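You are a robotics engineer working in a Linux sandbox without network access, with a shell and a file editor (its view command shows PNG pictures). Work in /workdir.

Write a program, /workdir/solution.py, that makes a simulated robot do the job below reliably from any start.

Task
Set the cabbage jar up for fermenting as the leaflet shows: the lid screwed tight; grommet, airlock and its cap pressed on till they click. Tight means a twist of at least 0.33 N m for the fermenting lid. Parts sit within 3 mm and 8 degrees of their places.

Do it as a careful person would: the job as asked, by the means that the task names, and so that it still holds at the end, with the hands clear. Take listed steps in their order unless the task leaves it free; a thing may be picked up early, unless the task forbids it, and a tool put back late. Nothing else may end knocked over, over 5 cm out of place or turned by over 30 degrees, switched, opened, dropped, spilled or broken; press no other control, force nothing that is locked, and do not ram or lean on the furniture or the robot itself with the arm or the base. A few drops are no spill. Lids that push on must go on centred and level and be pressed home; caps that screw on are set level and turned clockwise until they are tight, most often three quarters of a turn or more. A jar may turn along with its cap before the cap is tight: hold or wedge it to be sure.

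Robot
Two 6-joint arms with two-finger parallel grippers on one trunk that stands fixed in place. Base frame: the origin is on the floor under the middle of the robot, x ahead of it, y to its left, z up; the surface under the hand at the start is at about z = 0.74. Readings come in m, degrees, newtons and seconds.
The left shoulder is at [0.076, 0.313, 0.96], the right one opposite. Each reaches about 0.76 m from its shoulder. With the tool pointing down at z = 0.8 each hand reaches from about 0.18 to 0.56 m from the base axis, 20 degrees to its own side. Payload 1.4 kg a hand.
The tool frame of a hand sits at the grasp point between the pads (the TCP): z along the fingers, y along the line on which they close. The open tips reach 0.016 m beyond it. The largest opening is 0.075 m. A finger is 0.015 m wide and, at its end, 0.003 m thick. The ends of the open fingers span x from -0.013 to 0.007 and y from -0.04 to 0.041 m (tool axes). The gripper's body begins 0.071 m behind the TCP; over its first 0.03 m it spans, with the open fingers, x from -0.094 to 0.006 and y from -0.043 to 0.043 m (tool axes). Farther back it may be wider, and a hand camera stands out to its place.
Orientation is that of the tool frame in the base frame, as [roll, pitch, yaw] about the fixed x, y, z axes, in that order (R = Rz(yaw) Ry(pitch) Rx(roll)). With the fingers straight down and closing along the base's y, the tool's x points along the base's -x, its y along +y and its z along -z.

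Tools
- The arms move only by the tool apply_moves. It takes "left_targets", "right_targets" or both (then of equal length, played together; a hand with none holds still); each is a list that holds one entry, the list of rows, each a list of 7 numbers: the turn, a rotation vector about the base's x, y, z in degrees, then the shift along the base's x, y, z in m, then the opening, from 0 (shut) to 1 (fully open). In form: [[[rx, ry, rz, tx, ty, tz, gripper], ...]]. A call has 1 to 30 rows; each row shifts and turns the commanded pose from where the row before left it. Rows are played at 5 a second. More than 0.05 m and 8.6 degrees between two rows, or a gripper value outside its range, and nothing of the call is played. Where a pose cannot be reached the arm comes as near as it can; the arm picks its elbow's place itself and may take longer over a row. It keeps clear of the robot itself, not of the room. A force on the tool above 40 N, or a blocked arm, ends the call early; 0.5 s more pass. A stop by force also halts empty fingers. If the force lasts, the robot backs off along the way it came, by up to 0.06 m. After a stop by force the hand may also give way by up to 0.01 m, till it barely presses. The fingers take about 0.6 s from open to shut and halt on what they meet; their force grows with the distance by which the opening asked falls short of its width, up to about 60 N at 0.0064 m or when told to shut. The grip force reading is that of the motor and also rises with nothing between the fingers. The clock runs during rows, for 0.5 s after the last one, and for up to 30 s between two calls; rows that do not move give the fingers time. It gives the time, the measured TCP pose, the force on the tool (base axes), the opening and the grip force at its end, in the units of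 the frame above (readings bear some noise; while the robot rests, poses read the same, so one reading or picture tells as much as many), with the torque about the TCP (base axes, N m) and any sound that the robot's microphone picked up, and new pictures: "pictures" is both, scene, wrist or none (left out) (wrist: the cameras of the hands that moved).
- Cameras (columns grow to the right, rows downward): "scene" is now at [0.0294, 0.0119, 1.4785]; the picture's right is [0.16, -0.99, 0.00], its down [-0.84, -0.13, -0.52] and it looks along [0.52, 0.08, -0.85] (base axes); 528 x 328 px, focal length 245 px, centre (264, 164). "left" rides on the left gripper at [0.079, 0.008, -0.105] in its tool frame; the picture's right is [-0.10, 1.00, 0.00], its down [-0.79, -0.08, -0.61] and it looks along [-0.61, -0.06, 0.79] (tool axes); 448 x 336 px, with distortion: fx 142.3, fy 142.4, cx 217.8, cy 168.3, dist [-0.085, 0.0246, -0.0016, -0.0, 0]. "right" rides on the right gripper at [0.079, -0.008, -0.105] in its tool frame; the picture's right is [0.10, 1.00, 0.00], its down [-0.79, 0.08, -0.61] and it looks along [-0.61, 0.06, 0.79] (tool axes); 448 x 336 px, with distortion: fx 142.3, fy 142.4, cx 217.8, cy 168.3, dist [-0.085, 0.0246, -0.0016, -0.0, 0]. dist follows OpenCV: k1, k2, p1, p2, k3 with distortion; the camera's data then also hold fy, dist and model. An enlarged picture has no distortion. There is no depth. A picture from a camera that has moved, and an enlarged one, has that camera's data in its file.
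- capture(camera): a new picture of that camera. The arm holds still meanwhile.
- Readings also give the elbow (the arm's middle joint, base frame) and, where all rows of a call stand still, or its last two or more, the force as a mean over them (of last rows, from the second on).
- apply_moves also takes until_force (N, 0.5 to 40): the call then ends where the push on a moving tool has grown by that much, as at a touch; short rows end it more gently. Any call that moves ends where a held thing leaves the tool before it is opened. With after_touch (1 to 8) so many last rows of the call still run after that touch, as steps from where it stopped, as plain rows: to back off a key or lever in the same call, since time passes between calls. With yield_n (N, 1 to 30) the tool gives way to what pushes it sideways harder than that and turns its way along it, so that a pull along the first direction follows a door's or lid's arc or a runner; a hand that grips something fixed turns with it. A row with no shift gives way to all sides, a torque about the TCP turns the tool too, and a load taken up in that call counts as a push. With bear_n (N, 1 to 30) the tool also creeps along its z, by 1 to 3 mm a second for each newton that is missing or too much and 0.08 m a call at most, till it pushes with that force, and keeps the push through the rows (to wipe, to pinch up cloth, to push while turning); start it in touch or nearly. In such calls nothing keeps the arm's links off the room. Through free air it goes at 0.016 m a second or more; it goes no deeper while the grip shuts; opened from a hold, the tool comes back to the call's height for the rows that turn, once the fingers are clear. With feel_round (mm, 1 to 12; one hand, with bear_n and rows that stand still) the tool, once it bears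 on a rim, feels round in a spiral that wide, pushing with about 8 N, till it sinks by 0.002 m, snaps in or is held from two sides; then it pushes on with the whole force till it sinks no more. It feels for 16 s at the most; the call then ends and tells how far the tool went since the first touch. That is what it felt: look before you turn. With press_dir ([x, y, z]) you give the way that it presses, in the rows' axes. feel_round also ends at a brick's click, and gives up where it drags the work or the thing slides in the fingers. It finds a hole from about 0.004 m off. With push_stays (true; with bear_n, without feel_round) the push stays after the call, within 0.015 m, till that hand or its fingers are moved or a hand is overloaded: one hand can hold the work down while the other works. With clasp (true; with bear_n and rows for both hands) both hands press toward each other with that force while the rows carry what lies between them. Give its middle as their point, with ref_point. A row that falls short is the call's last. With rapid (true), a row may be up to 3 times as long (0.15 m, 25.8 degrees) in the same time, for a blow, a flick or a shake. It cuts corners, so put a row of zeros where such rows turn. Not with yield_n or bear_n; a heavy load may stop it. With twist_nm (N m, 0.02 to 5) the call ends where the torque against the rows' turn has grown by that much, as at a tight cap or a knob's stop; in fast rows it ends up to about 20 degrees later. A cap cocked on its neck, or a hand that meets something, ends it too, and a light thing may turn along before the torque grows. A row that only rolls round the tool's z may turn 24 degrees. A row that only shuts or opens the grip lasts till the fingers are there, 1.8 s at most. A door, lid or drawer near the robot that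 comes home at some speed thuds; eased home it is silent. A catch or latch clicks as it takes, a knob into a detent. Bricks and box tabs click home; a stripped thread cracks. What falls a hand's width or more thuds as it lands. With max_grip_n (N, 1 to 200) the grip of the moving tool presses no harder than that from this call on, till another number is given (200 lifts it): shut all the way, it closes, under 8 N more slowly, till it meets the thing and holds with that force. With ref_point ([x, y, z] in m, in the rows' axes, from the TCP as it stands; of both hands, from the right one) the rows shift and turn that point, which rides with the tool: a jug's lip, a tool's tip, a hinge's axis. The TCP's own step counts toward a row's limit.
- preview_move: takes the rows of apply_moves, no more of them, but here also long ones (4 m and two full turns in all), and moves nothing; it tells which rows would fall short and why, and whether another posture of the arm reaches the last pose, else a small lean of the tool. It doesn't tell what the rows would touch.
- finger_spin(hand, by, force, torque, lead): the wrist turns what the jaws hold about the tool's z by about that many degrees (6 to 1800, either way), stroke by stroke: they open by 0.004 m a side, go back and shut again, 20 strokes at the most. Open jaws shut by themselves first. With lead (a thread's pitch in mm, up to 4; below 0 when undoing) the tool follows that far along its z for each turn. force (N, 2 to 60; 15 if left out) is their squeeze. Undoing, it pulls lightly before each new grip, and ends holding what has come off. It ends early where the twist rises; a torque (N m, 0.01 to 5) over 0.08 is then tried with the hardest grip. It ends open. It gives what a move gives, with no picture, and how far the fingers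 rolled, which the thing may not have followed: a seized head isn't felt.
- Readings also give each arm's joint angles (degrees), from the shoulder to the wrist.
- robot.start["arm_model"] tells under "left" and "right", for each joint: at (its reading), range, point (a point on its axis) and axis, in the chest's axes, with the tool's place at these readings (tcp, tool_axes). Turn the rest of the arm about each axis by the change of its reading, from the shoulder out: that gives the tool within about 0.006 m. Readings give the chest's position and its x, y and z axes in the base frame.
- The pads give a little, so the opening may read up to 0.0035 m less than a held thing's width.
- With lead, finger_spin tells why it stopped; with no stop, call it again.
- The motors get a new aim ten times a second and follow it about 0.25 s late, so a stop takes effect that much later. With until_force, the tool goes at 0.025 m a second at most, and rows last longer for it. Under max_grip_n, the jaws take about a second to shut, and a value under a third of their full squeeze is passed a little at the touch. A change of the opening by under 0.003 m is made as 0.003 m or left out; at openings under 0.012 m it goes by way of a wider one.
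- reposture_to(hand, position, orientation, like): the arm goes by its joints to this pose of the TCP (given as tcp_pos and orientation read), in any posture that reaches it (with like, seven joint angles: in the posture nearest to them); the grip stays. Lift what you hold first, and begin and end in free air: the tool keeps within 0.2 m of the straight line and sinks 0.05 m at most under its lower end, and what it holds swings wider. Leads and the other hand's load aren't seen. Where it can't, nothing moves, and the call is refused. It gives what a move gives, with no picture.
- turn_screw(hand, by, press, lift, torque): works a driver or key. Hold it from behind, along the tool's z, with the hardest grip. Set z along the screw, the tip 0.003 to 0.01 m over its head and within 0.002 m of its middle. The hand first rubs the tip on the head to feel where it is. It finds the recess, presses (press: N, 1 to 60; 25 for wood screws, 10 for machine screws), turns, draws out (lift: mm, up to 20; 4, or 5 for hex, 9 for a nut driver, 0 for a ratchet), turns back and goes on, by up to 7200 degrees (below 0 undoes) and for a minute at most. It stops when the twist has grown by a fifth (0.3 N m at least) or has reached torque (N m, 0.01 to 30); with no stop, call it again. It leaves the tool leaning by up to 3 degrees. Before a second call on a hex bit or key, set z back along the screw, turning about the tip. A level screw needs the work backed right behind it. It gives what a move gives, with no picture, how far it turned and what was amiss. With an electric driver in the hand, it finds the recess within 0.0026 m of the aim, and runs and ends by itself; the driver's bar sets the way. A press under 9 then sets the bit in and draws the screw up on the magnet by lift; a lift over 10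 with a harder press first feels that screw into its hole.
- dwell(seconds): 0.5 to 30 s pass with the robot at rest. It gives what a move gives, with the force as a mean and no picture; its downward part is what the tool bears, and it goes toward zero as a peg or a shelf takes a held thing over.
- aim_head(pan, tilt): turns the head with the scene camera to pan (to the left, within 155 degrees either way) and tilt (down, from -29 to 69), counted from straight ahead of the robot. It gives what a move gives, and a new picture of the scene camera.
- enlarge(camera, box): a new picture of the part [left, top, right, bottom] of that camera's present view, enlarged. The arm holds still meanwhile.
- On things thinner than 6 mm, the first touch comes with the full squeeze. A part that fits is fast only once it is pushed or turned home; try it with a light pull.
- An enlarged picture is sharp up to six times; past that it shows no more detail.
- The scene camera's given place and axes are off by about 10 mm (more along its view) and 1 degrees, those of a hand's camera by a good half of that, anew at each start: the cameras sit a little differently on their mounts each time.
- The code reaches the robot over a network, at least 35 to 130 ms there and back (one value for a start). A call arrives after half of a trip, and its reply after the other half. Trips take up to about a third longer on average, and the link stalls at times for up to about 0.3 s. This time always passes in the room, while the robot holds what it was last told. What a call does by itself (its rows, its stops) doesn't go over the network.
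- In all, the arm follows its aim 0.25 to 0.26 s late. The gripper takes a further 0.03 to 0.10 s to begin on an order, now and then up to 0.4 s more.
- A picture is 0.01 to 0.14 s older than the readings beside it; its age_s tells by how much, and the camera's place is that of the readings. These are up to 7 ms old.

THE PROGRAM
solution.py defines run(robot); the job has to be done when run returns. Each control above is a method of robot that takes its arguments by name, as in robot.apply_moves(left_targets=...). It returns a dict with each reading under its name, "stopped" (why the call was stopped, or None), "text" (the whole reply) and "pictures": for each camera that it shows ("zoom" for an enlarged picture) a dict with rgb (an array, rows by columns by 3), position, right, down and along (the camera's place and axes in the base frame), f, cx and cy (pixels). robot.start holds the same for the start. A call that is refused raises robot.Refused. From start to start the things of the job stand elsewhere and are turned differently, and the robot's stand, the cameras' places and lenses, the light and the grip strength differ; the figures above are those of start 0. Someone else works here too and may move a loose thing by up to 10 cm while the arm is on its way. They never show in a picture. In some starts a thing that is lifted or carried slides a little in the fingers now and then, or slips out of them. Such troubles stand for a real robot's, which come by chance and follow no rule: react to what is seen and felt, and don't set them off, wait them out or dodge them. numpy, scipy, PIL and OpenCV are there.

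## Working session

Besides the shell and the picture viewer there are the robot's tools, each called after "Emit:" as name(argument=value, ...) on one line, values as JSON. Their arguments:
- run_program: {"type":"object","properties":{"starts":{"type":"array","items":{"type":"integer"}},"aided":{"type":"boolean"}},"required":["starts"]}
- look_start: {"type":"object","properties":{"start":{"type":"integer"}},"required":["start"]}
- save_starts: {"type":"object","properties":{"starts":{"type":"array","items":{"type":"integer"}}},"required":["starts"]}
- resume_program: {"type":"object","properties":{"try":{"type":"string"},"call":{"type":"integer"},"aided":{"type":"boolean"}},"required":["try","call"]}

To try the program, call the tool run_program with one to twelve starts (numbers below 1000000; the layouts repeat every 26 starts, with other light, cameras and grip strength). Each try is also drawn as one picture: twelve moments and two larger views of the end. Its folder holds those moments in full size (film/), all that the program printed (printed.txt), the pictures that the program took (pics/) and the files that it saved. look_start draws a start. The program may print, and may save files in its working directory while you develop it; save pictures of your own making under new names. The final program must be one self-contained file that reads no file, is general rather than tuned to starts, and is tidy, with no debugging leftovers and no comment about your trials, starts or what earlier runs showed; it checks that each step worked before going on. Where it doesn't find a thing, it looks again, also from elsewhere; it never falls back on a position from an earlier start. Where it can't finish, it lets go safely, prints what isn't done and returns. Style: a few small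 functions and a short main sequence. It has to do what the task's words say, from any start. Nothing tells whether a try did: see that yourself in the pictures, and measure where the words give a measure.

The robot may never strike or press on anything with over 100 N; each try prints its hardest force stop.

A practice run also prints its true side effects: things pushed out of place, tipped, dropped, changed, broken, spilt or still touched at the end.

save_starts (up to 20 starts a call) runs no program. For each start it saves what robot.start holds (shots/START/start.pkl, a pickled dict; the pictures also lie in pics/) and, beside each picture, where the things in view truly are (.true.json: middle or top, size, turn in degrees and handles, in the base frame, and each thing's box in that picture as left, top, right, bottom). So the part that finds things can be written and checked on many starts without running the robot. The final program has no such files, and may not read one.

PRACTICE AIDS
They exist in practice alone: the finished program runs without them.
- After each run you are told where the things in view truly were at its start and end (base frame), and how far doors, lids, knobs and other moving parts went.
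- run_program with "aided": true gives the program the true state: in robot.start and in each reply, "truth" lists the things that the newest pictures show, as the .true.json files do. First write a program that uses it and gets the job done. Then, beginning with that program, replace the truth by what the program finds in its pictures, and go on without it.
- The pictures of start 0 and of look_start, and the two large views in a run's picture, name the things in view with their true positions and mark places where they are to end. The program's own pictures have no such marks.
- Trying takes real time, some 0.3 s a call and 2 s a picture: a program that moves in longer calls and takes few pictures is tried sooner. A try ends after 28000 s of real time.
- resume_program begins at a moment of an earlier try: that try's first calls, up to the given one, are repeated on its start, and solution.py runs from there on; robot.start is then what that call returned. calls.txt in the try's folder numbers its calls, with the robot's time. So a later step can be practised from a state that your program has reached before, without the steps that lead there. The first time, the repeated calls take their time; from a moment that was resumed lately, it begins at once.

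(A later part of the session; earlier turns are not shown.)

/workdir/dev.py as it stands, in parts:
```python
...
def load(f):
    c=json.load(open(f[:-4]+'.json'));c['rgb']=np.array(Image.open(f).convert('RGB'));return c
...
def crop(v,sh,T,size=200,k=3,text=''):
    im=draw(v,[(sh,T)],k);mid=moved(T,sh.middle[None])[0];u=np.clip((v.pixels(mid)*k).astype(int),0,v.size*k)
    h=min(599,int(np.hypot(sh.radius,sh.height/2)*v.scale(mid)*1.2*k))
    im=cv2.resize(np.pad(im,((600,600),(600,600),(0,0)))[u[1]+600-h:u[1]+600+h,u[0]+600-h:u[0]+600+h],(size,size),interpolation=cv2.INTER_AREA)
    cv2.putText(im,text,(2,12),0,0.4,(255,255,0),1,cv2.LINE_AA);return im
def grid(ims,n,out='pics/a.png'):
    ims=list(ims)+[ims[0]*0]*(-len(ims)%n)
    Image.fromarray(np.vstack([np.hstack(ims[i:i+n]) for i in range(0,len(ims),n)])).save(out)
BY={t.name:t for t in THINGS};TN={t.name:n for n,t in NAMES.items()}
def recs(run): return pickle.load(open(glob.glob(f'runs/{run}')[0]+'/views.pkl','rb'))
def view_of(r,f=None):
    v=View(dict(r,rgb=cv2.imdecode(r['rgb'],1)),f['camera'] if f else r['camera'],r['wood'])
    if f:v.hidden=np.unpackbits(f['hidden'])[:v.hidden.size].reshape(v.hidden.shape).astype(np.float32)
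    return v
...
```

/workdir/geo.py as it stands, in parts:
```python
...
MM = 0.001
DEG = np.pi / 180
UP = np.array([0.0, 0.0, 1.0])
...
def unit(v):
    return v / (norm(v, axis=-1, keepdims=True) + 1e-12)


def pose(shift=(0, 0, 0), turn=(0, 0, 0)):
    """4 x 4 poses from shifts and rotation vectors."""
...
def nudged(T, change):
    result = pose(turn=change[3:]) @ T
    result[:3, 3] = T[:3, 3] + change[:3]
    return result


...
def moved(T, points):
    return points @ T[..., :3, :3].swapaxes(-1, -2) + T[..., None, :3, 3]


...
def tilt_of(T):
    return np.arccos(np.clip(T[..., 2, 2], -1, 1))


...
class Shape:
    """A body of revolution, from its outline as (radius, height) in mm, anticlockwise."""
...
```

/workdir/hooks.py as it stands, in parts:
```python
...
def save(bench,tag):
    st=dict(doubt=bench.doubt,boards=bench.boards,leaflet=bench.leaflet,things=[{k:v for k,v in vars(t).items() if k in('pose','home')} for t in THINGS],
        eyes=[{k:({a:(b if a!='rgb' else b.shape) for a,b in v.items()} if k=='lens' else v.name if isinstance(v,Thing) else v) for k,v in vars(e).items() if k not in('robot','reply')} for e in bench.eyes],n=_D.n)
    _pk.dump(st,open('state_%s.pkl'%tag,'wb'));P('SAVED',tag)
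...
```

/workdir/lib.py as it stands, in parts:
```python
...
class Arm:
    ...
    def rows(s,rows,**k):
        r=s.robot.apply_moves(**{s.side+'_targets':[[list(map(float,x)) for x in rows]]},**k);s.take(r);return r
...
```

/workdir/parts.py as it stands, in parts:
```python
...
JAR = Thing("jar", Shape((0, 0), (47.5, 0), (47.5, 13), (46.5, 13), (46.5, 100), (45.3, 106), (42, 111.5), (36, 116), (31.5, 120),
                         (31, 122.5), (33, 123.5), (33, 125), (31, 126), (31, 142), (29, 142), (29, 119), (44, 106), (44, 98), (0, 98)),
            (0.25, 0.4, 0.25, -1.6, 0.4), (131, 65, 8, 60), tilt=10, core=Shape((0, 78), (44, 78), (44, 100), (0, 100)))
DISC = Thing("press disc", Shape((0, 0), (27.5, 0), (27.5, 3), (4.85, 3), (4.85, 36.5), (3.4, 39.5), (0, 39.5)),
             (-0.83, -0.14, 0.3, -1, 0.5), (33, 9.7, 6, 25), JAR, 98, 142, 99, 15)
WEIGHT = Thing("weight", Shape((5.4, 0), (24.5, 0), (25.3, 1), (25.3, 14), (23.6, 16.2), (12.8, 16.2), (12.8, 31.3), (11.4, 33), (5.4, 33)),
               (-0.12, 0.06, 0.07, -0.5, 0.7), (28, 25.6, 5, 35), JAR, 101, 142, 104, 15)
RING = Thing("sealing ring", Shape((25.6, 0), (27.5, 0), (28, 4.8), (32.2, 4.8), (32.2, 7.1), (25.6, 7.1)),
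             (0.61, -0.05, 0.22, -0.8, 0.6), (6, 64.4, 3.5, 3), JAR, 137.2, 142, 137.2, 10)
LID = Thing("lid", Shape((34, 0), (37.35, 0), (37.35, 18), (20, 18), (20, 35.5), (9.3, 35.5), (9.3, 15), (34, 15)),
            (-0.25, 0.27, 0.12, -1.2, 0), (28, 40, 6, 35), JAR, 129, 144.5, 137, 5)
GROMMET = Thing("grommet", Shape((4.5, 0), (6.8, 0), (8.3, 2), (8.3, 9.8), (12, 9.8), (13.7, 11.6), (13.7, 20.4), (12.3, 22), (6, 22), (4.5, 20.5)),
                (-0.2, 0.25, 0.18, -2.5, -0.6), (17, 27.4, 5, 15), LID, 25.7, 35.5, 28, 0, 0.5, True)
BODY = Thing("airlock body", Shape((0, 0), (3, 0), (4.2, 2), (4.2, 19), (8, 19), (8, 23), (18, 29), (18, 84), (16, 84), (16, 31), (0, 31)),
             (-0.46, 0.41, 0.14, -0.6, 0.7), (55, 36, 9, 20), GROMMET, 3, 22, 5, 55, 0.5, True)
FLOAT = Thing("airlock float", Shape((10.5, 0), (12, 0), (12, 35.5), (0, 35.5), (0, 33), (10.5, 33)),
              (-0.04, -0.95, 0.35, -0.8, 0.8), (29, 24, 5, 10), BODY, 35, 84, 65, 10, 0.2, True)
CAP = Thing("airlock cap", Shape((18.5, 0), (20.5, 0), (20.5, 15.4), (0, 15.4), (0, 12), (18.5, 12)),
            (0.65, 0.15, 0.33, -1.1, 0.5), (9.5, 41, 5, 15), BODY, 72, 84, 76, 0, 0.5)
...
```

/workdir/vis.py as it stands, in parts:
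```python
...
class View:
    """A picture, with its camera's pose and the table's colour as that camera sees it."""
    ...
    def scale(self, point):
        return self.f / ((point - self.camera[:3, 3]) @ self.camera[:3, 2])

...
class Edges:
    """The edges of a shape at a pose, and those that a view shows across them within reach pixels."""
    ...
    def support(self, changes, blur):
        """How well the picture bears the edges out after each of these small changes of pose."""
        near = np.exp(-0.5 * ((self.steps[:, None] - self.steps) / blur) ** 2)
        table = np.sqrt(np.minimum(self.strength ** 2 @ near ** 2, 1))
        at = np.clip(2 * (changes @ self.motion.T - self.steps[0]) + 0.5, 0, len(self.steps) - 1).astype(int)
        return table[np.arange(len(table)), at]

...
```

```bash
cd /workdir && cat hooks.py dev.py show.py exp/e7.py exp/e6.py; cat dims.py; ls runs pics shots; ls runs/011_start1
```

```text
import pickle as _pk, time as _tm
np.set_printoptions(precision=1,suppress=True,linewidth=220,floatmode='fixed')
NAMES=dict(zip(THINGS,['cabbage jar','press disc','stoneware weight','sealing ring','fermenting lid','rubber grommet','airlock body','airlock float','airlock cap']))
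class _D: truth={};n=0;t=0;log=[];views=[];t0=_tm.time()
def P(*a): print('[%d %.0fs]'%(_D.n,_D.t),*a)
class Spy:
    def __init__(s,robot): s.r=robot;s.start=robot.start;s.Refused=robot.Refused;_D.truth.update({t['name']:t for t in robot.start.get('truth',[])})
    def __getattr__(s,name):
        def call(**k):
            _D.n+=1;r=getattr(s.r,name)(**k);_D.t=r.get('t',_D.t);_D.truth.update({t['name']:t for t in r.get('truth',[])})
            tail=r['text'].split('head pan')[-1].split('\n')[1:] if 'head pan' in r['text'] else []
            extra=[l for l in r['text'].split('\n') if 'sound' in l or 'heard' in l or 'microphone' in l]
            if (tail or extra) and name not in('aim_head',):P('   >>',name,' | '.join(dict.fromkeys(tail+extra))[:300])
            return r
        return call
def terr(thing,T=None):
    t=_D.truth.get(NAMES[thing]);T=thing.pose if T is None else T
    if not t:return ''
    return 'err %s tilt %.1f/%.0f'%((moved(T,thing.shape.middle[None])[0]-t['centre'])*1000,tilt_of(T)/DEG,t['tilt'])
def rel(thing):
    t=_D.truth.get(NAMES[thing]);j=_D.truth.get(NAMES[JAR])
    return '' if not t else 'TRUE %s rel %s foot %.0f tilt %.0f yaw %.0f jar %s yaw %.0f'%(thing.name,(np.array(t['centre'][:2])-j['centre'][:2])*1000,(t['centre'][2]-thing.shape.height/2-TABLE)*1000,t['tilt'],t['yaw'],np.array(j['centre'])*1000,j['yaw'])
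_look=Bench.look
def look(s,eye,point,size):
    v=_look(s,eye,point,size);v.rec=dict(n=_D.n,side=eye.side,rgb=cv2.imencode('.png',v.rgb)[1],f=v.f,cx=v.centre[0]+.5,cy=v.centre[1]+.5,camera=v.camera.copy(),wood=eye.wood,truth=dict(_D.truth),fits=[],
        q=getattr(eye,'q',None),gap=getattr(eye,'gap',None),tool=eye.tool() if eye is not s.head else None,leaflet=s.leaflet,held=getattr(getattr(eye,'held',None),'name',None));_D.views.append(v.rec);return v
Bench.look=look
_absorb=Bench.absorb
def absorb(s,eye,view,thing,found):
    before=thing.pose;cam=view.camera.copy();_absorb(s,eye,view,thing,found)
    d=twist(before,spun_like(thing.pose,before)) if before is not None else np.zeros(6)
    if eye is not s.head or norm(d[:3])>0.012:P('  see',eye.side,thing.name,'q %.2f'%found.quality,'step %.1f'%(norm(d[:3])*1000),terr(thing))
Bench.absorb=absorb
_fit=fit
def fit(view,thing,expected,doubt):
    f=_fit(view,thing,expected,doubt)
    if hasattr(view,'rec') and not getattr(_D,'searching',0):view.rec['fits'].append(dict(kind='fit',name=thing.name,camera=view.camera.copy(),expected=expected,doubt=doubt,pose=f.pose,q=f.quality,hidden=np.packbits(view.hidden>0)))
    return f
_search=search
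def search(view,thing,allowed):
    _D.searching=1
    try:f=_search(view,thing,allowed)
    finally:_D.searching=0
    view.rec['fits'].append(dict(kind='search',name=thing.name,camera=view.camera.copy(),pose=f and f.pose,q=f and f.quality,hidden=np.packbits(view.hidden>0)));return f
_route=route
def route(bench,thing):
    t=_tm.time();r=_route(bench,thing);h=inv(thing.pose)@r[1]
    P('route',thing.name,r[0].side,'tilt %.0f'%np.degrees(np.arctan2(-h[2,0],-h[2,2])),'q',r[0].joints(r[1])[0]/DEG,'spare',None if r[2] is None else r[2][:3,2],'%.1fs'%(_tm.time()-t));return r
route.__wrapped__=_route
def save(bench,tag):
    st=dict(doubt=bench.doubt,boards=bench.boards,leaflet=bench.leaflet,things=[{k:v for k,v in vars(t).items() if k in('pose','home')} for t in THINGS],
        eyes=[{k:({a:(b if a!='rgb' else b.shape) for a,b in v.items()} if k=='lens' else v.name if isinstance(v,Thing) else v) for k,v in vars(e).items() if k not in('robot','reply')} for e in bench.eyes],n=_D.n)
    _pk.dump(st,open('state_%s.pkl'%tag,'wb'));P('SAVED',tag)
def restore(robot,st):
    b=Bench.__new__(Bench);b.robot=robot;b.arms=[Arm.__new__(Arm),Arm.__new__(Arm)];b.head=Head();b.eyes=[*b.arms,b.head]
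    for e,d in zip(b.eyes,st['eyes']):
        vars(e).update(d);e.robot=robot;e.lens['rgb']=np.zeros(e.lens['rgb'],np.uint8)
        if d.get('held'):e.held=[t for t in THINGS if t.name==d['held']][0]
    sizes=[len(e.DOUBT) for e in b.eyes]+[6]*len(THINGS);ends=np.cumsum(sizes);b.slot={o:slice(e-n,e) for o,n,e in zip(b.eyes+THINGS,sizes,ends)}
    b.doubt,b.boards,b.leaflet=st['doubt'],st['boards'],st['leaflet']
    for t,d in zip(THINGS,st['things']):vars(t).update(d)
    _D.n=st['n'];return b
def guarded(f):
    def run(robot):
        try:f(Spy(robot))
        except Exception:
            import traceback;print(traceback.format_exc()[-900:])
        finally:_pk.dump(_D.views,open('views.pkl','wb'));P('real %.0f s, %d views'%(_tm.time()-_D.t0,len(_D.views)))
    return run
from vis import *
import json,pickle,glob
from PIL import Image
np.set_printoptions(precision=2,suppress=True,linewidth=200)
NAMES=dict(zip(['cabbage jar','press disc','stoneware weight','sealing ring','fermenting lid','rubber grommet','airlock body','airlock float','airlock cap'],THINGS))
def load(f):
    c=json.load(open(f[:-4]+'.json'));c['rgb']=np.array(Image.open(f).convert('RGB'));return c
def draw(view,items,k=2):
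    im=cv2.resize(view.rgb,None,fx=k,fy=k,interpolation=cv2.INTER_CUBIC)
    for shape,T in items:
        try:e=Edges(view,shape,T,view.hidden,2)
        except Setback:continue
        for u,w in zip(e.pixels,e.weight): cv2.circle(im,tuple(np.round(((u+.5)*k-.5)*16).astype(int)),6*k,(0,255,255) if w==1 else (255,0,255),-1,cv2.LINE_AA,4)
    return im
def crop(v,sh,T,size=200,k=3,text=''):
    im=draw(v,[(sh,T)],k);mid=moved(T,sh.middle[None])[0];u=np.clip((v.pixels(mid)*k).astype(int),0,v.size*k)
    h=min(599,int(np.hypot(sh.radius,sh.height/2)*v.scale(mid)*1.2*k))
    im=cv2.resize(np.pad(im,((600,600),(600,600),(0,0)))[u[1]+600-h:u[1]+600+h,u[0]+600-h:u[0]+600+h],(size,size),interpolation=cv2.INTER_AREA)
    cv2.putText(im,text,(2,12),0,0.4,(255,255,0),1,cv2.LINE_AA);return im
def grid(ims,n,out='pics/a.png'):
    ims=list(ims)+[ims[0]*0]*(-len(ims)%n)
    Image.fromarray(np.vstack([np.hstack(ims[i:i+n]) for i in range(0,len(ims),n)])).save(out)
BY={t.name:t for t in THINGS};TN={t.name:n for n,t in NAMES.items()}
def recs(run): return pickle.load(open(glob.glob(f'runs/{run}')[0]+'/views.pkl','rb'))
def view_of(r,f=None):
    v=View(dict(r,rgb=cv2.imdecode(r['rgb'],1)),f['camera'] if f else r['camera'],r['wood'])
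    if f:v.hidden=np.unpackbits(f['hidden'])[:v.hidden.size].reshape(v.hidden.shape).astype(np.float32)
    return v
def shot(r,k=1.5,like=None):
    v=view_of(r);im=cv2.resize(v.rgb if like is None else (v.likeness(like.colour)[...,None]*[255,255,255]).astype(np.uint8),None,fx=k,fy=k,interpolation=cv2.INTER_CUBIC);txt='%d %s '%(r['n'],r['side'])
    for f in r['fits']:
        if f['pose'] is None:continue
        v=view_of(r,f);txt+='%s %.2f '%(f['name'][-4:],f['q'])
        try:e=Edges(v,BY[f['name']].shape,f['pose'],v.hidden,2)
        except Setback:continue
        for u,w in zip(e.pixels,e.weight): cv2.circle(im,tuple(np.round(((u+.5)*k-.5)*16).astype(int)),11,(0,255,255) if w==1 else (255,0,255),-1,cv2.LINE_AA,4)
    im=cv2.resize(im,(int(448*k),int(336*k)),interpolation=cv2.INTER_AREA)
    for c,t in(((0,0,0),3),((255,255,0),1)):cv2.putText(im,txt,(2,14),0,0.45,c,t,cv2.LINE_AA)
    return im
import sys
from dev import *
ims=[]
for a in sys.argv[3:]:
    run,ns=a.split(':');R=recs(run)
    for n in ns.split(','):
        lo,hi=(n.split('-')*2)[:2] if '-' in n else (n,n)
        ims+=[shot(r,float(sys.argv[2])) for r in R if int(lo)<=r['n']<=int(hi)]
grid(ims,int(sys.argv[1]));print(len(ims))
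@guarded
def run(robot):
    b=Bench(robot);b.map_fittings();P('missing',[t.name for t in survey(b)])
    for a in b.arms:P('cal',[x*1000 for x in calibrate(a,b)])
    for arm,things in zip(b.arms,([JAR,JAR,DISC,WEIGHT,RING,LID],[JAR,JAR,GROMMET,BODY,FLOAT,CAP])):
        for thing in things:
            for k in range(3):
                if thing.pose is None:continue
                middle=middle_of(thing)+UP*0.06*(thing is JAR)
                holds=pose(turn=np.outer(-TILTS[[0,1,2,3,4,5,11,12]],(0,1,0)))@DOWN@pose(UP*-(0.07,0.055,0.045)[k])
                cost,T=rate(b,arm,None,pose(middle),holds,FULL_GAP,0)
                if cost.min()>6:continue
                cost=cost+RANDOM.uniform(0,3,cost.shape)*(k>0)
                try:
                    reach(b,arm,T[np.unravel_index(cost.argmin(),cost.shape)])
                    v=b.look(arm,middle,(0.07,0.045,0.045)[k]+1.6*max(thing.shape.radius,thing.shape.height/2))
                    if not(k and b.track(arm,v,thing)) and not b.find(arm,v,thing):P('LOST',thing.name)
                except Setback as e:P('SETBACK',e)
    for i in range(12):print(' '*150)
    print('ok')
@guarded
def run(robot):
    b=Bench(robot);b.map_fittings();P('missing',[t.name for t in survey(b)],np.array(b.boards)*1000,b.leaflet*1000)
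    for a in b.arms:P('cal',[x*1000 for x in calibrate(a,b)])
    inspect(b,JAR);arm,T,_=route(b,JAR);grasp(b,arm,JAR,T);save(b,'jar')
    T0=arm.tool();P('gap',arm.gap*1000)
    for w,h in((0,0),(4,0),(6,.015),(8,.015),(8,.03),(8,.015),(4,0),(0,0)):
        arm.line(raised(T0,h),push=UP*w,rest=2);J=arm.chain(arm.q)[1];r=arm.reply;f=np.r_[r[arm.side+'_contact_force'],r[arm.side+'_wrist_torque']]
        P(w,h,twist(T0,arm.tool())*([1000]*3+[57.3]*3),'f',f[:3],'lag',(arm.command-arm.q)/DEG,'tau',(-f@J).round(2).tolist(),'gap %.1f'%(arm.gap*1000))
    let_go(b,arm);watch(b,arm,JAR)
from vis0 import *
def fit_dims(sh,obs,fixed=(),ties=(),iters=12,prior=0.0015,sigs=None):
    v0=sh.v.copy();n=len(v0);poses=[o[1] for o in obs]
    for it in range(iters):
        sig=([3,2.5,2,2,1.5,1.5]+[1]*99)[it] if sigs is None else sigs
        H=np.eye(2*n)/prior**2;b=(v0-sh.v).ravel()/prior**2;keep=[];cnt=np.zeros(n)
        for k in fixed: H[k,k]+=1e14;b[k]+=1e14*(v0-sh.v).ravel()[k]
        for i,j in ties:
            e=np.zeros(2*n);e[i]=1;e[j]=-1;H+=1e13*np.outer(e,e);b-=1e13*e*(e@(sh.v-v0).ravel())
        for (v,_),(c,a) in zip(obs,poses):
            P,U,N,E,res,W,G,sup=measure(v,sh,(c,a),sig);mid=c+a*sh.height/2
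            J=np.c_[G,np.cross(P-mid,G)];rad=P-c-np.outer((P-c)@a,a);rad/=np.linalg.norm(rad,axis=1)[:,None]+1e-9
            D=np.zeros((len(P),n,2));g=np.c_[(G*rad).sum(1),G@a];i=E[:,7].astype(int);t=E[:,8:9];ar=np.arange(len(P))
            D[ar,i]+=g*(1-t);D[ar,(i+1)%n]+=g*t;D=D.reshape(len(P),-1);np.add.at(cnt,i,sup)
            A=np.linalg.inv(J.T@(J*W[:,None])+np.diag([1/.02**2]*3+[25]*3));B=J.T@(D*W[:,None]);r=J.T@(W*res)
            H+=D.T@(D*W[:,None])-B.T@A@B;b+=D.T@(W*res)-B.T@A@r;keep.append((A,B,r,mid))
        x=np.linalg.solve(H,b)*1.4;h=sh.height
        sh.v=sh.v+x.reshape(-1,2);sh.v[v0[:,0]==0,0]=0;sh.setup()
        for k,(A,B,r,mid) in enumerate(keep):
            y=A@(r*1.4-B@x);a=rotv(y[3:])@poses[k][1];poses[k]=(mid+y[:3]-a*h/2,a)
    print([tuple(float(round(1000*y,2)) for y in p) for p in sh.v]);print('   n',cnt.astype(int))
    return poses
def gallery(items,out,n=4,size=400,k=2):
    ims=[]
    for v,L in items:
        sh,p=L[0];im=draw(v,L,k);u=(v.px(p[0]+p[1]*sh.height/2)*k).astype(int)
        h=min(399,int(np.hypot(sh.radius,sh.height/2)*v.f/((p[0]+p[1]*sh.height/2-v.o)@v.R[:,2])*1.15*k));u=np.clip(u,0,[v.W*k,v.H*k])
        ims.append(cv2.resize(np.pad(im,((400,400),(400,400),(0,0)))[u[1]+400-h:u[1]+400+h,u[0]+400-h:u[0]+400+h],(size,size),interpolation=cv2.INTER_AREA))
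    ims+=[ims[0]*0]*(-len(ims)%n)
    Image.fromarray(np.vstack([np.hstack(ims[i:i+n]) for i in range(0,len(ims),n)])).save(out)
pics:
a.png
b.png

runs:
001_start0
003_start0
004_start0
005_start0
006_start0
007_start2
007_start3
007_start5
007_start6
007_start7
007_start9
008_start0
008_start7
008_start9
009_start0
010_start0
010_start3
011_start1
011_start10
011_start4
011_start5
011_start7
011_start8

shots:
0
1
10
11
12
13
14
15
2
3
4
5
6
7
8
9
calls.txt
film
film.png
pics
printed.txt
solution.py
views.pkl
```

```bash
cd /workdir && cat > t10.py <<'E'
import sys
from dev import *
name=sys.argv[1];ims=[];over=int(sys.argv[2])
for s in (1,4,5,7,8,10):
    for r in recs(f'011_start{s}'):
        if r['side']=='scene':continue
        for f in r['fits']:
            if f['name']==name and f['pose'] is not None:
                v=view_of(r,f);t=r['truth'].get(TN[name],{})
                im=crop(v,BY[name].shape,f['pose'],240,2,'s%d n%d %s q%.2f t%.0f/%.0f'%(s,r['n'],f['kind'][0],f['q'],tilt_of(f['pose'])/DEG,t.get('tilt',-1))) 
                ims.append(im)
grid(ims,6);print(len(ims))
E
python t10.py "airlock body" 1
```

```text
20
```

View /workdir/pics/a.png

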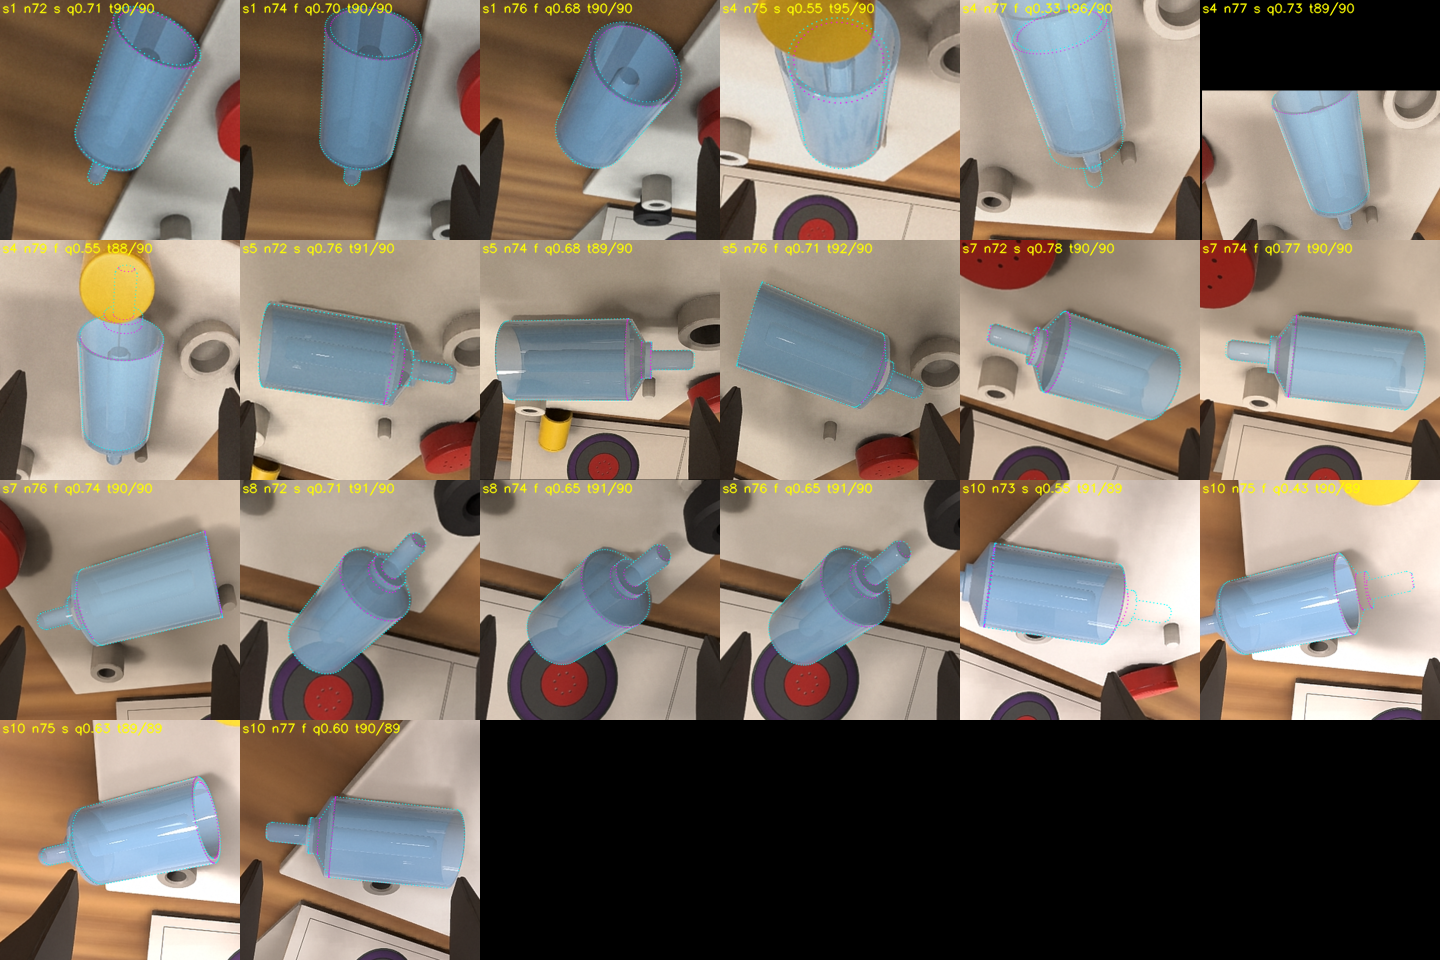

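```bash
cd /workdir && sed -i 's/,240,2,/,200,2,/; s/grid(ims,6)/grid(ims,7)/' t10.py && python t10.py "airlock float" 1 && cp pics/a.png pics/f.png && python t10.py "airlock cap" 1 && python -c "
from PIL import Image;import numpy as np
Image.fromarray(np.vstack([np.array(Image.open('pics/f.png')),np.array(Image.open('pics/a.png'))])).save('pics/a.png')"
```

```text
21
19
```

View /workdir/pics/a.png

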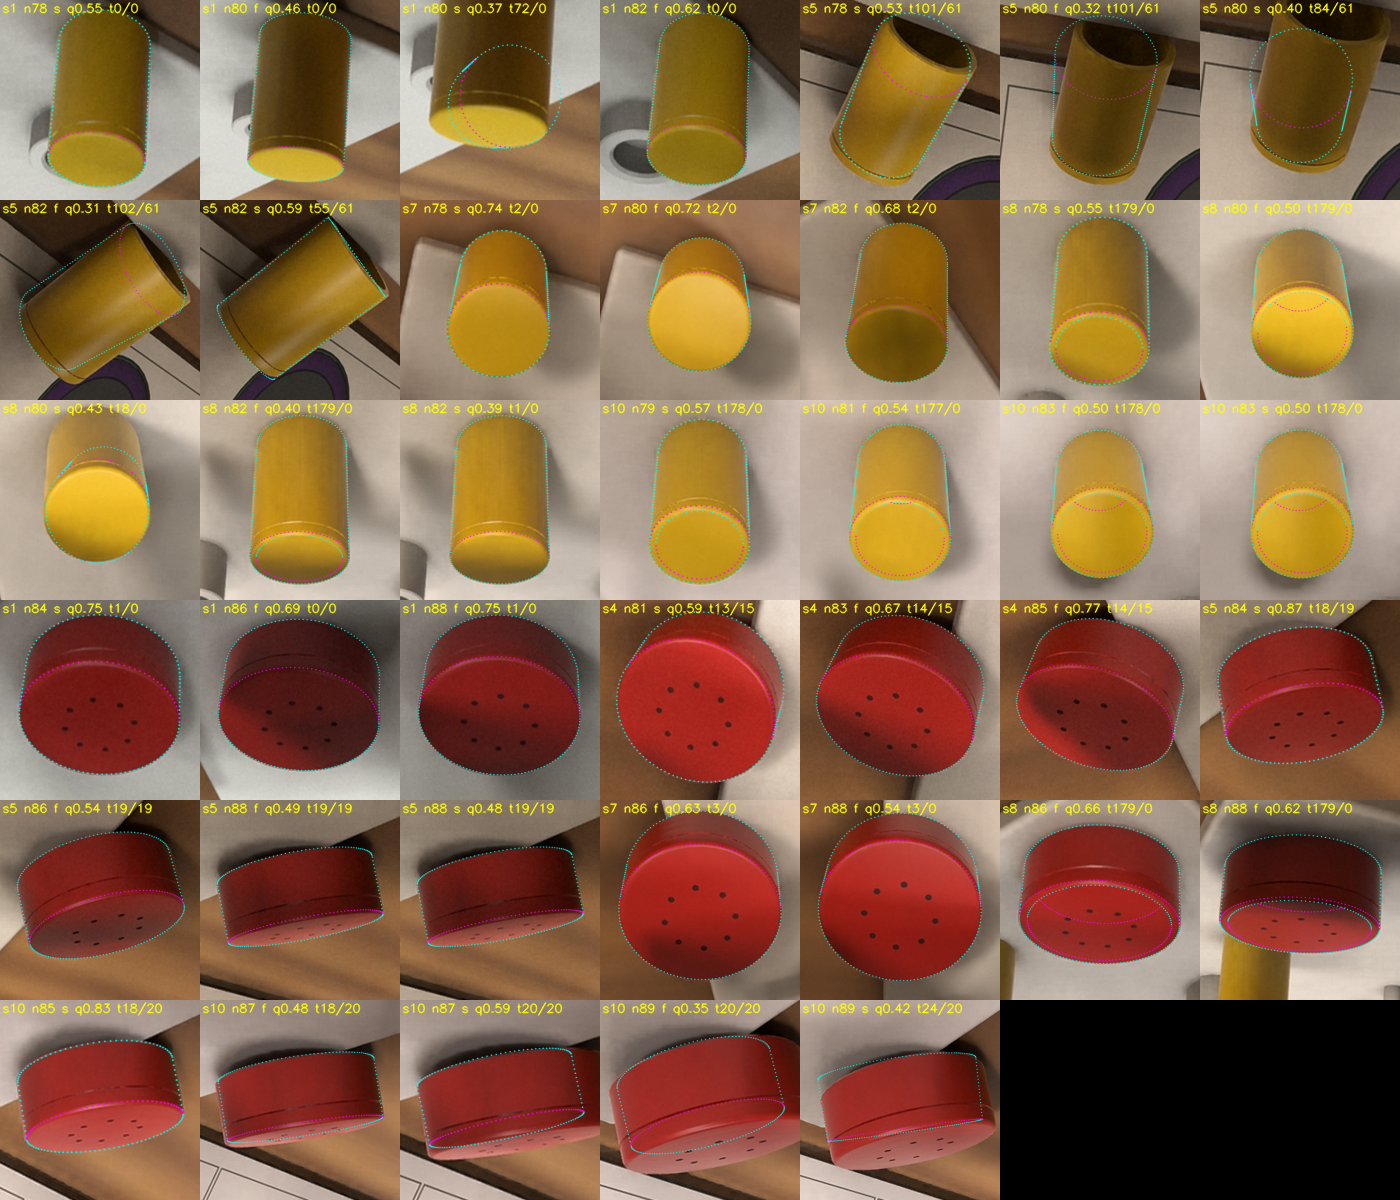

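```bash
cd /workdir && python - <<'E'
from dev import *
import collections
S=collections.defaultdict(list)
for f in glob.glob('shots/*/pics/*scene*.true.json')+glob.glob('shots/*/*scene*.true.json'):
    d=json.load(open(f));d=d if isinstance(d,list) else d.get('things',d)
    for t in d:S[t['name']].append((t.get('tilt'),t.get('size')))
for n,L in S.items():print(n,sorted(set((a,tuple(b)) for a,b in L if b),key=lambda x:x[0] or 0)[:3])
print(t)
E
python t10.py "rubber grommet" 1; python t10.py "grommet" 1
```

```text
cabbage jar [(0, (0.095, 0.095, 0.142))]
press disc [(0, (0.055, 0.055, 0.04)), (12, (0.055, 0.055, 0.04)), (13, (0.055, 0.055, 0.04))]
stoneware weight [(0, (0.052, 0.049, 0.033))]
sealing ring [(0, (0.065, 0.064, 0.008))]
airlock float [(0, (0.024, 0.024, 0.036)), (61, (0.024, 0.024, 0.036)), (89, (0.024, 0.024, 0.036))]
fermenting lid [(0, (0.075, 0.075, 0.036)), (8, (0.075, 0.075, 0.036)), (9, (0.075, 0.075, 0.036))]
rubber grommet [(0, (0.028, 0.027, 0.022)), (1, (0.028, 0.027, 0.022)), (6, (0.028, 0.027, 0.022))]
airlock body [(89, (0.036, 0.036, 0.084)), (90, (0.036, 0.036, 0.084))]
airlock cap [(0, (0.041, 0.041, 0.016)), (13, (0.041, 0.041, 0.016)), (14, (0.041, 0.041, 0.016))]
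black hose plug [(90, (0.016, 0.018, 0.04))]
airlock board [(0, (0.15, 0.21, 0.027))]
yellow hose plug [(90, (0.016, 0.018, 0.04))]
green hose plug [(90, (0.016, 0.018, 0.04))]
black hose []
jar weight board [(0, (0.17, 0.21, 0.016))]
red hose plug [(90, (0.016, 0.018, 0.04))]
short hose board [(0, (0.16, 0.31, 0.008))]
green hose []
long hose board [(0, (0.24, 0.31, 0.008))]
{'name': 'green hose plug', 'centre': [0.438, -0.413, 0.756], 'size': [0.016, 0.018, 0.04], 'yaw': 10.0, 'tilt': 90, 'foot_top_z': [0.748, 0.764], 'box': [414, 191, 422, 205]}
19Traceback (most recent call last):
  File "/workdir/t10.py", line 12, in <module>
    grid(ims,7);print(len(ims))
    ~~~~^^^^^^^
  File "/workdir/dev.py", line 21, in grid
    ims=list(ims)+[ims[0]*0]*(-len(ims)%n)
                   ~~~^^^
IndexError: list index out of range
```

View /workdir/pics/a.png

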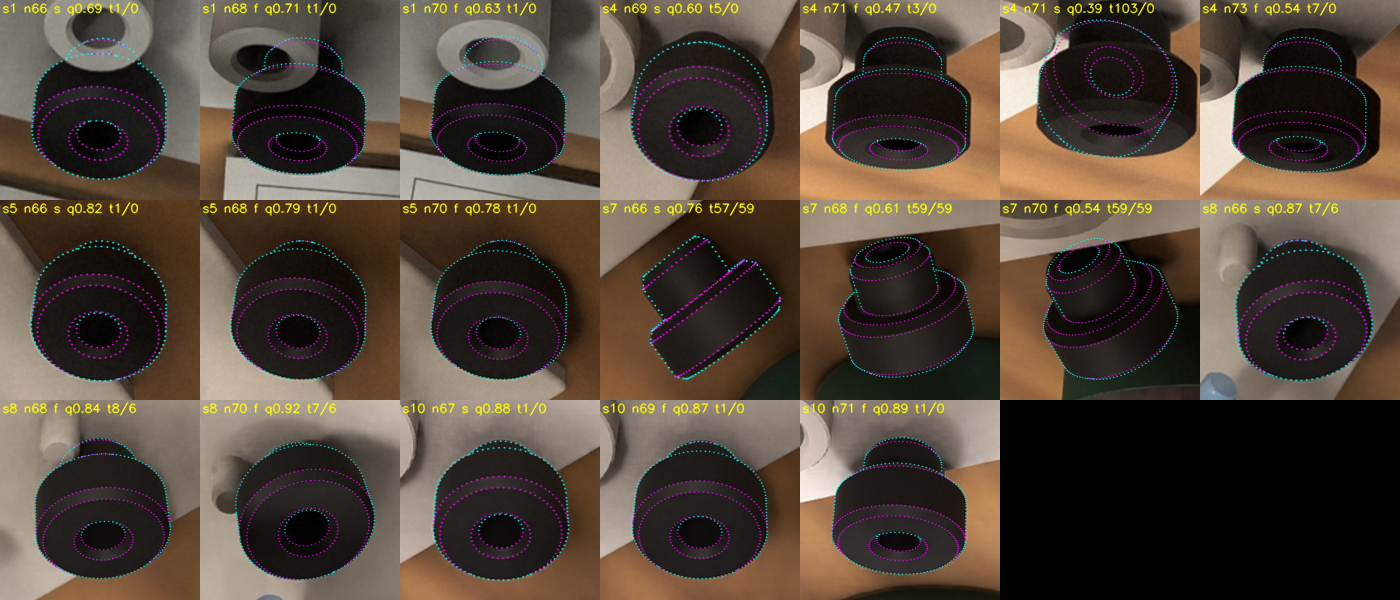

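```bash
cd /workdir && cat > dims.py <<'E'
from dev import *
def shrink(r,f,scale,T,sh):
    v=view_of(r,f);k=min(1,scale*1000/v.scale(moved(T,sh.middle[None])[0]))
    if k==1:return v
    rgb=cv2.resize(v.rgb,None,fx=k,fy=k,interpolation=cv2.INTER_AREA);w=View(dict(rgb=rgb,f=r['f']*k,cx=r['cx']*k,cy=r['cy']*k),v.camera,r['wood'])
    w.hidden=cv2.resize(v.hidden,rgb.shape[1::-1],interpolation=cv2.INTER_NEAREST);return w
def fit_dims(thing,outline,obs,fixed=(),ties=(),iters=12,prior=0.0015):
    v0=np.array(outline,float)*MM;v=v0.copy();n=len(v0);poses=[o[1] for o in obs]
    for it in range(iters):
        sh=Shape(*(v/MM));sig=([3,2.5,2,2,1.5,1.5]+[1]*99)[it]
        H=np.eye(2*n)/prior**2;b=(v0-v).ravel()/prior**2;keep=[];cnt=np.zeros(n);Q=[]
        for k in fixed: H[k,k]+=1e14;b[k]+=1e14*(v0-v).ravel()[k]
        for i,j in ties:
            e=np.zeros(2*n);e[i]=1;e[j]=-1;H+=1e13*np.outer(e,e);b-=1e13*e*(e@(v-v0).ravel())
        for (view,_),T in zip(obs,poses):
            e=Edges(view,sh,T,np.ones_like(view.hidden),10);rows=sh.rows[e.keep]
            share=e.strength*np.exp(-0.5*(e.offset/sig)**2);share*=(e.weight/(share.sum(1)+0.1)/sig**2)[:,None]
            W=share.sum(1);res=(share*e.offset).sum(1)/(W+1e-12);J=e.motion;G=J[:,:3];a=T[:3,2]
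            rad=unit(e.points-T[:3,3]-np.outer((e.points-T[:3,3])@a,a))
            D=np.zeros((len(W),n,2));g=np.c_[(G*rad).sum(1),G@a];i=rows[:,7].astype(int);t=rows[:,8:9];ar=np.arange(len(W))
            D[ar,i]+=g*(1-t);D[ar,(i+1)%n]+=g*t;D=D.reshape(len(W),-1);sup=e.support(np.zeros((1,6)),1.3)[0];np.add.at(cnt,i,sup);Q.append(np.average(sup,weights=e.weight**3))
            A=inv(J.T@(J*W[:,None])+np.diag([1/.02**2]*3+[25]*3));B=J.T@(D*W[:,None]);r=J.T@(W*res)
            H+=D.T@(D*W[:,None])-B.T@A@B;b+=D.T@(W*res)-B.T@A@r;keep.append((A,B,r))
        x=solve(H,b)*1.4;v=v+x.reshape(-1,2);v[v0[:,0]==0,0]=0
        for k,(A,B,r) in enumerate(keep):poses[k]=nudged(poses[k],A@(r*1.4-B@x))
    print(thing.name,[tuple(float(round(1000*y,1)) for y in p) for p in v]);print('   n',cnt.astype(int),'q',np.sort(Q)[[0,len(Q)//4,len(Q)//2,-1]])
    return Shape(*(v/MM)),poses
def observations(thing,runs,minq=0.5,scale=4):
    obs=[]
    for run in runs:
        for r in recs(run):
            if r['side']=='scene':continue
            for f in r['fits']:
                t=r['truth'].get(TN[thing.name])
                if f['name']==thing.name and f['pose'] is not None and f['q']>minq:
                    T=f['pose']
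                    if tilt_of(T)>150*DEG:T=T@pose(UP*thing.shape.height,(np.pi,0,0))
                    if t and abs(tilt_of(T)/DEG-t['tilt'])>4.5:continue
                    obs.append((shrink(r,f,scale,T,thing.shape),T))
    return obs
RUNS=[f'011_start{s}' for s in (1,4,5,7,8,10)]
E
cat > t11.py <<'E'
from dims import *
ims=[]
def go(thing,outline,fixed,ties,minq=.5,pick=(0,5,9)):
    obs=observations(thing,RUNS,minq);sh,poses=fit_dims(thing,outline,obs,fixed,ties)
    for k in pick:ims.append(crop(obs[k][0],sh,poses[k],340,3))
go(CAP,[(18.5,0),(20.4,0),(20.4,15.2),(19.7,16),(0,16),(0,13),(18.5,13)],[1,3,2,4,9],[(7,9)],.48,(0,4,6,7))
go(FLOAT,[(10.3,0),(12,0),(12,35.3),(11.4,36),(0,36),(0,33),(10.3,33)],[1,3,2,4],[(7,9)],.45,(0,3,6,9))
go(BODY,[(0,0),(3,0),(4.2,2),(4.2,19),(7,19),(7,22),(18,29),(18,84),(16,84),(16,31),(0,31)],[1,3,15,17],[(4,6),(7,9),(8,10),(12,14),(16,18)],.6,(0,5,8,11))
grid(ims,4)
for th,fx in((GROMMET,[1,3,10,12]),(LID,[1,3,2,4]),(DISC,[1,3,2,4]),(WEIGHT,[1,3,4,6]),(RING,[1,3,6,8]),(JAR,[1,3,27,29,8])):
    fit_dims(th,th.shape.outline/MM,observations(th,RUNS,.6),fx,[],iters=9,prior=.0007)
E
python t11.py
```

```text
airlock cap [(18.5, 0.0), (20.4, 0.0), (20.4, 19.1), (20.2, 16.0), (0.0, 16.0), (0.0, 13.0), (18.5, 13.0)]
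   n [   0 1324  537  984    0    0    0] q [0.42 0.51 0.51 0.67]
airlock float [(10.3, 0.0), (12.0, 0.0), (12.0, 34.6), (12.1, 35.5), (0.0, 35.5), (0.0, 33.0), (10.3, 33.0)]
   n [   0 1052   21  647    0    0    0] q [0.85 0.92 0.93 0.96]
airlock body [(0.0, 0.0), (3.3, 0.0), (4.4, 1.6), (4.4, 18.1), (8.0, 18.1), (8.0, 20.9), (18.1, 27.3), (18.1, 84.0), (16.5, 84.0), (16.5, 31.2), (0.0, 31.0)]
   n [   0   91  224   36  165  152 1416  577  297    0    0] q [0.8  0.83 0.88 0.91]
grommet [(4.5, 0.0), (7.3, -0.0), (8.7, 2.6), (9.0, 9.8), (12.2, 9.8), (13.7, 11.4), (13.7, 20.2), (12.3, 21.8), (6.0, 21.9), (4.6, 20.3)]
   n [ 24 229  67  40 127 659 774 738 337 261] q [0.66 0.85 0.92 0.95]
lid [(34.0, 0.0), (37.3, -0.0), (37.4, 17.9), (20.8, 19.2), (20.0, 35.1), (9.3, 35.2), (10.4, 15.8), (34.0, 15.0)]
   n [   0 1380 2229  860 1344  713   33    0] q [0.76 0.85 0.87 0.92]
press disc [(0.0, 0.0), (27.5, 0.0), (27.5, 2.9), (4.8, 2.8), (5.0, 36.4), (3.5, 39.1), (0.0, 39.5)]
   n [   0  798 2188  941  181  237    0] q [0.85 0.9  0.91 0.97]
weight [(5.4, 0.0), (24.5, 0.0), (25.3, 1.0), (25.3, 14.0), (23.6, 16.2), (12.8, 16.2), (12.8, 31.3), (11.4, 33.0), (5.4, 33.0)]Traceback (most recent call last):
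  File "/workdir/t11.py", line 11, in <module>
    fit_dims(th,th.shape.outline/MM,observations(th,RUNS,.6),fx,[],iters=9,prior=.0007)
    ~~~~~~~~^^^^^^^^^^^^^^^^^^^^^^^^^^^^^^^^^^^^^^^^^^^^^^^^^^^^^^^^^^^^^^^^^^^^^^^^^^^
  File "/workdir/dims.py", line 26, in fit_dims
    print(thing.name,[tuple(float(round(1000*y,1)) for y in p) for p in v]);print('   n',cnt.astype(int),'q',np.sort(Q)[[0,len(Q)//4,len(Q)//2,-1]])
                                                                                                             ~~~~~~~~~~^^^^^^^^^^^^^^^^^^^^^^^^^^^^
IndexError: index 0 is out of bounds for axis 0 with size 0
```

View /workdir/pics/a.png

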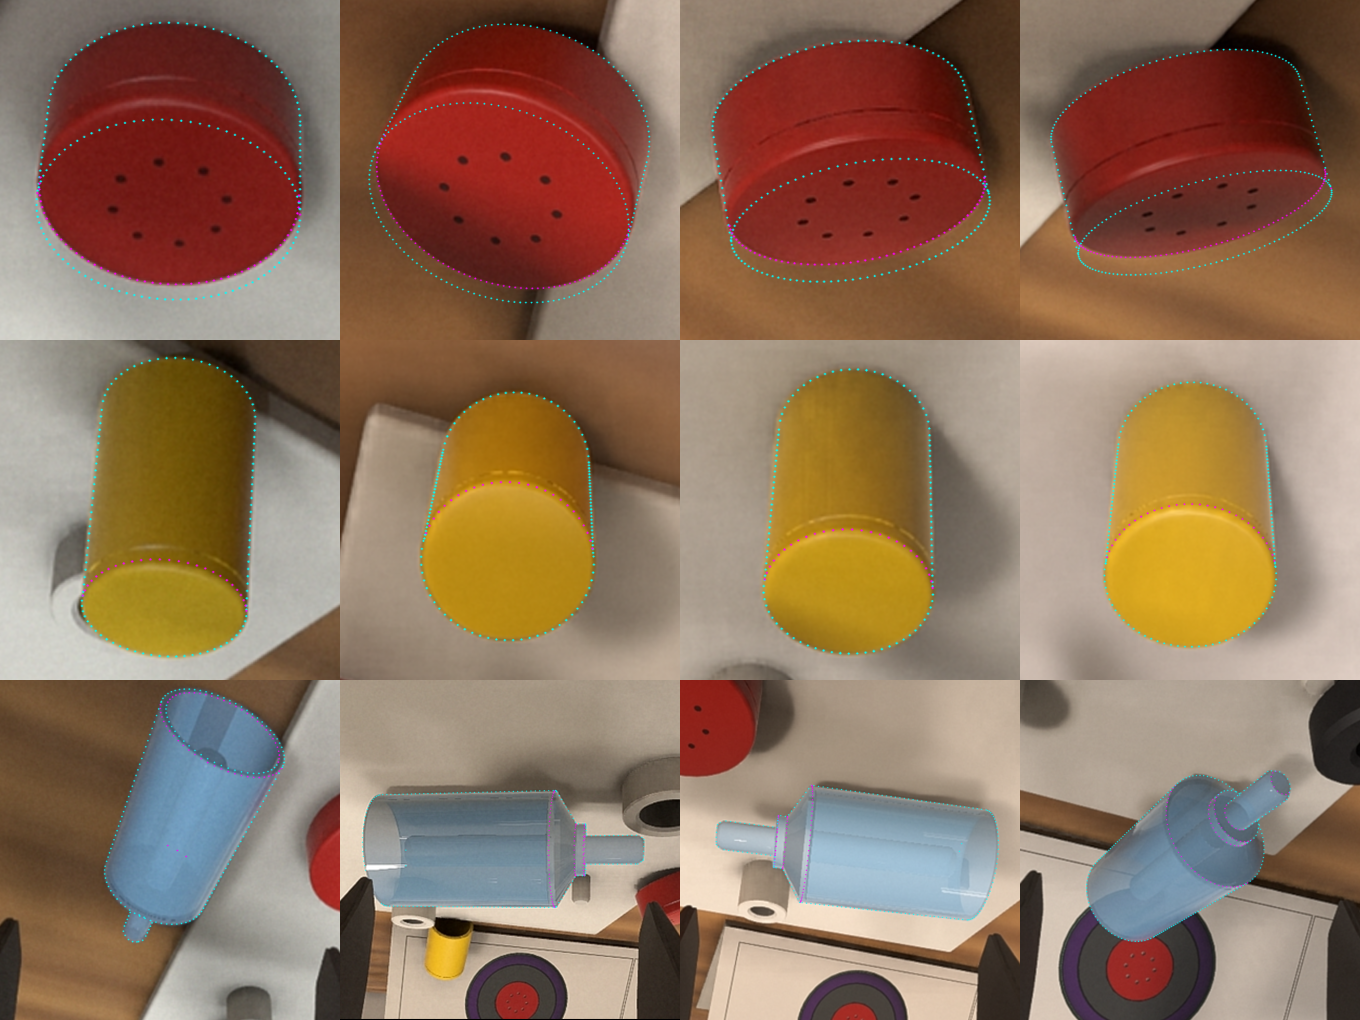

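```bash
cd /workdir && python - <<'E'
from dims import *
fit_dims(CAP,[(18.5,0),(20.4,0),(20.4,15.5),(0,15.5),(0,13),(18.5,13)],observations(CAP,RUNS,.48),[1,3,2],[(5,7)])
ims=[]
for name in('weight','sealing ring','jar'):
  for s in (1,4,5,7,8,10):
    k=0
    for r in recs(f'011_start{s}'):
        if r['side']=='scene':continue
        for f in r['fits']:
            if f['name']==name and f['pose'] is not None and k<2:
                k+=1;v=view_of(r,f);t=r['truth'].get(TN[name],{})
                ims.append(crop(v,BY[name].shape,f['pose'],170,2,'s%d n%d %s q%.2f t%.0f/%.0f'%(s,r['n'],f['kind'][0],f['q'],tilt_of(f['pose'])/DEG,t.get('tilt',-1))))
grid(ims,8)
E
```

```text
airlock cap [(18.5, 0.0), (20.4, -0.0), (20.5, 15.8), (0.0, 15.8), (0.0, 13.0), (18.5, 13.0)]
   n [   0 1250 1633    0    0    0] q [0.63 0.86 0.91 0.94]
```

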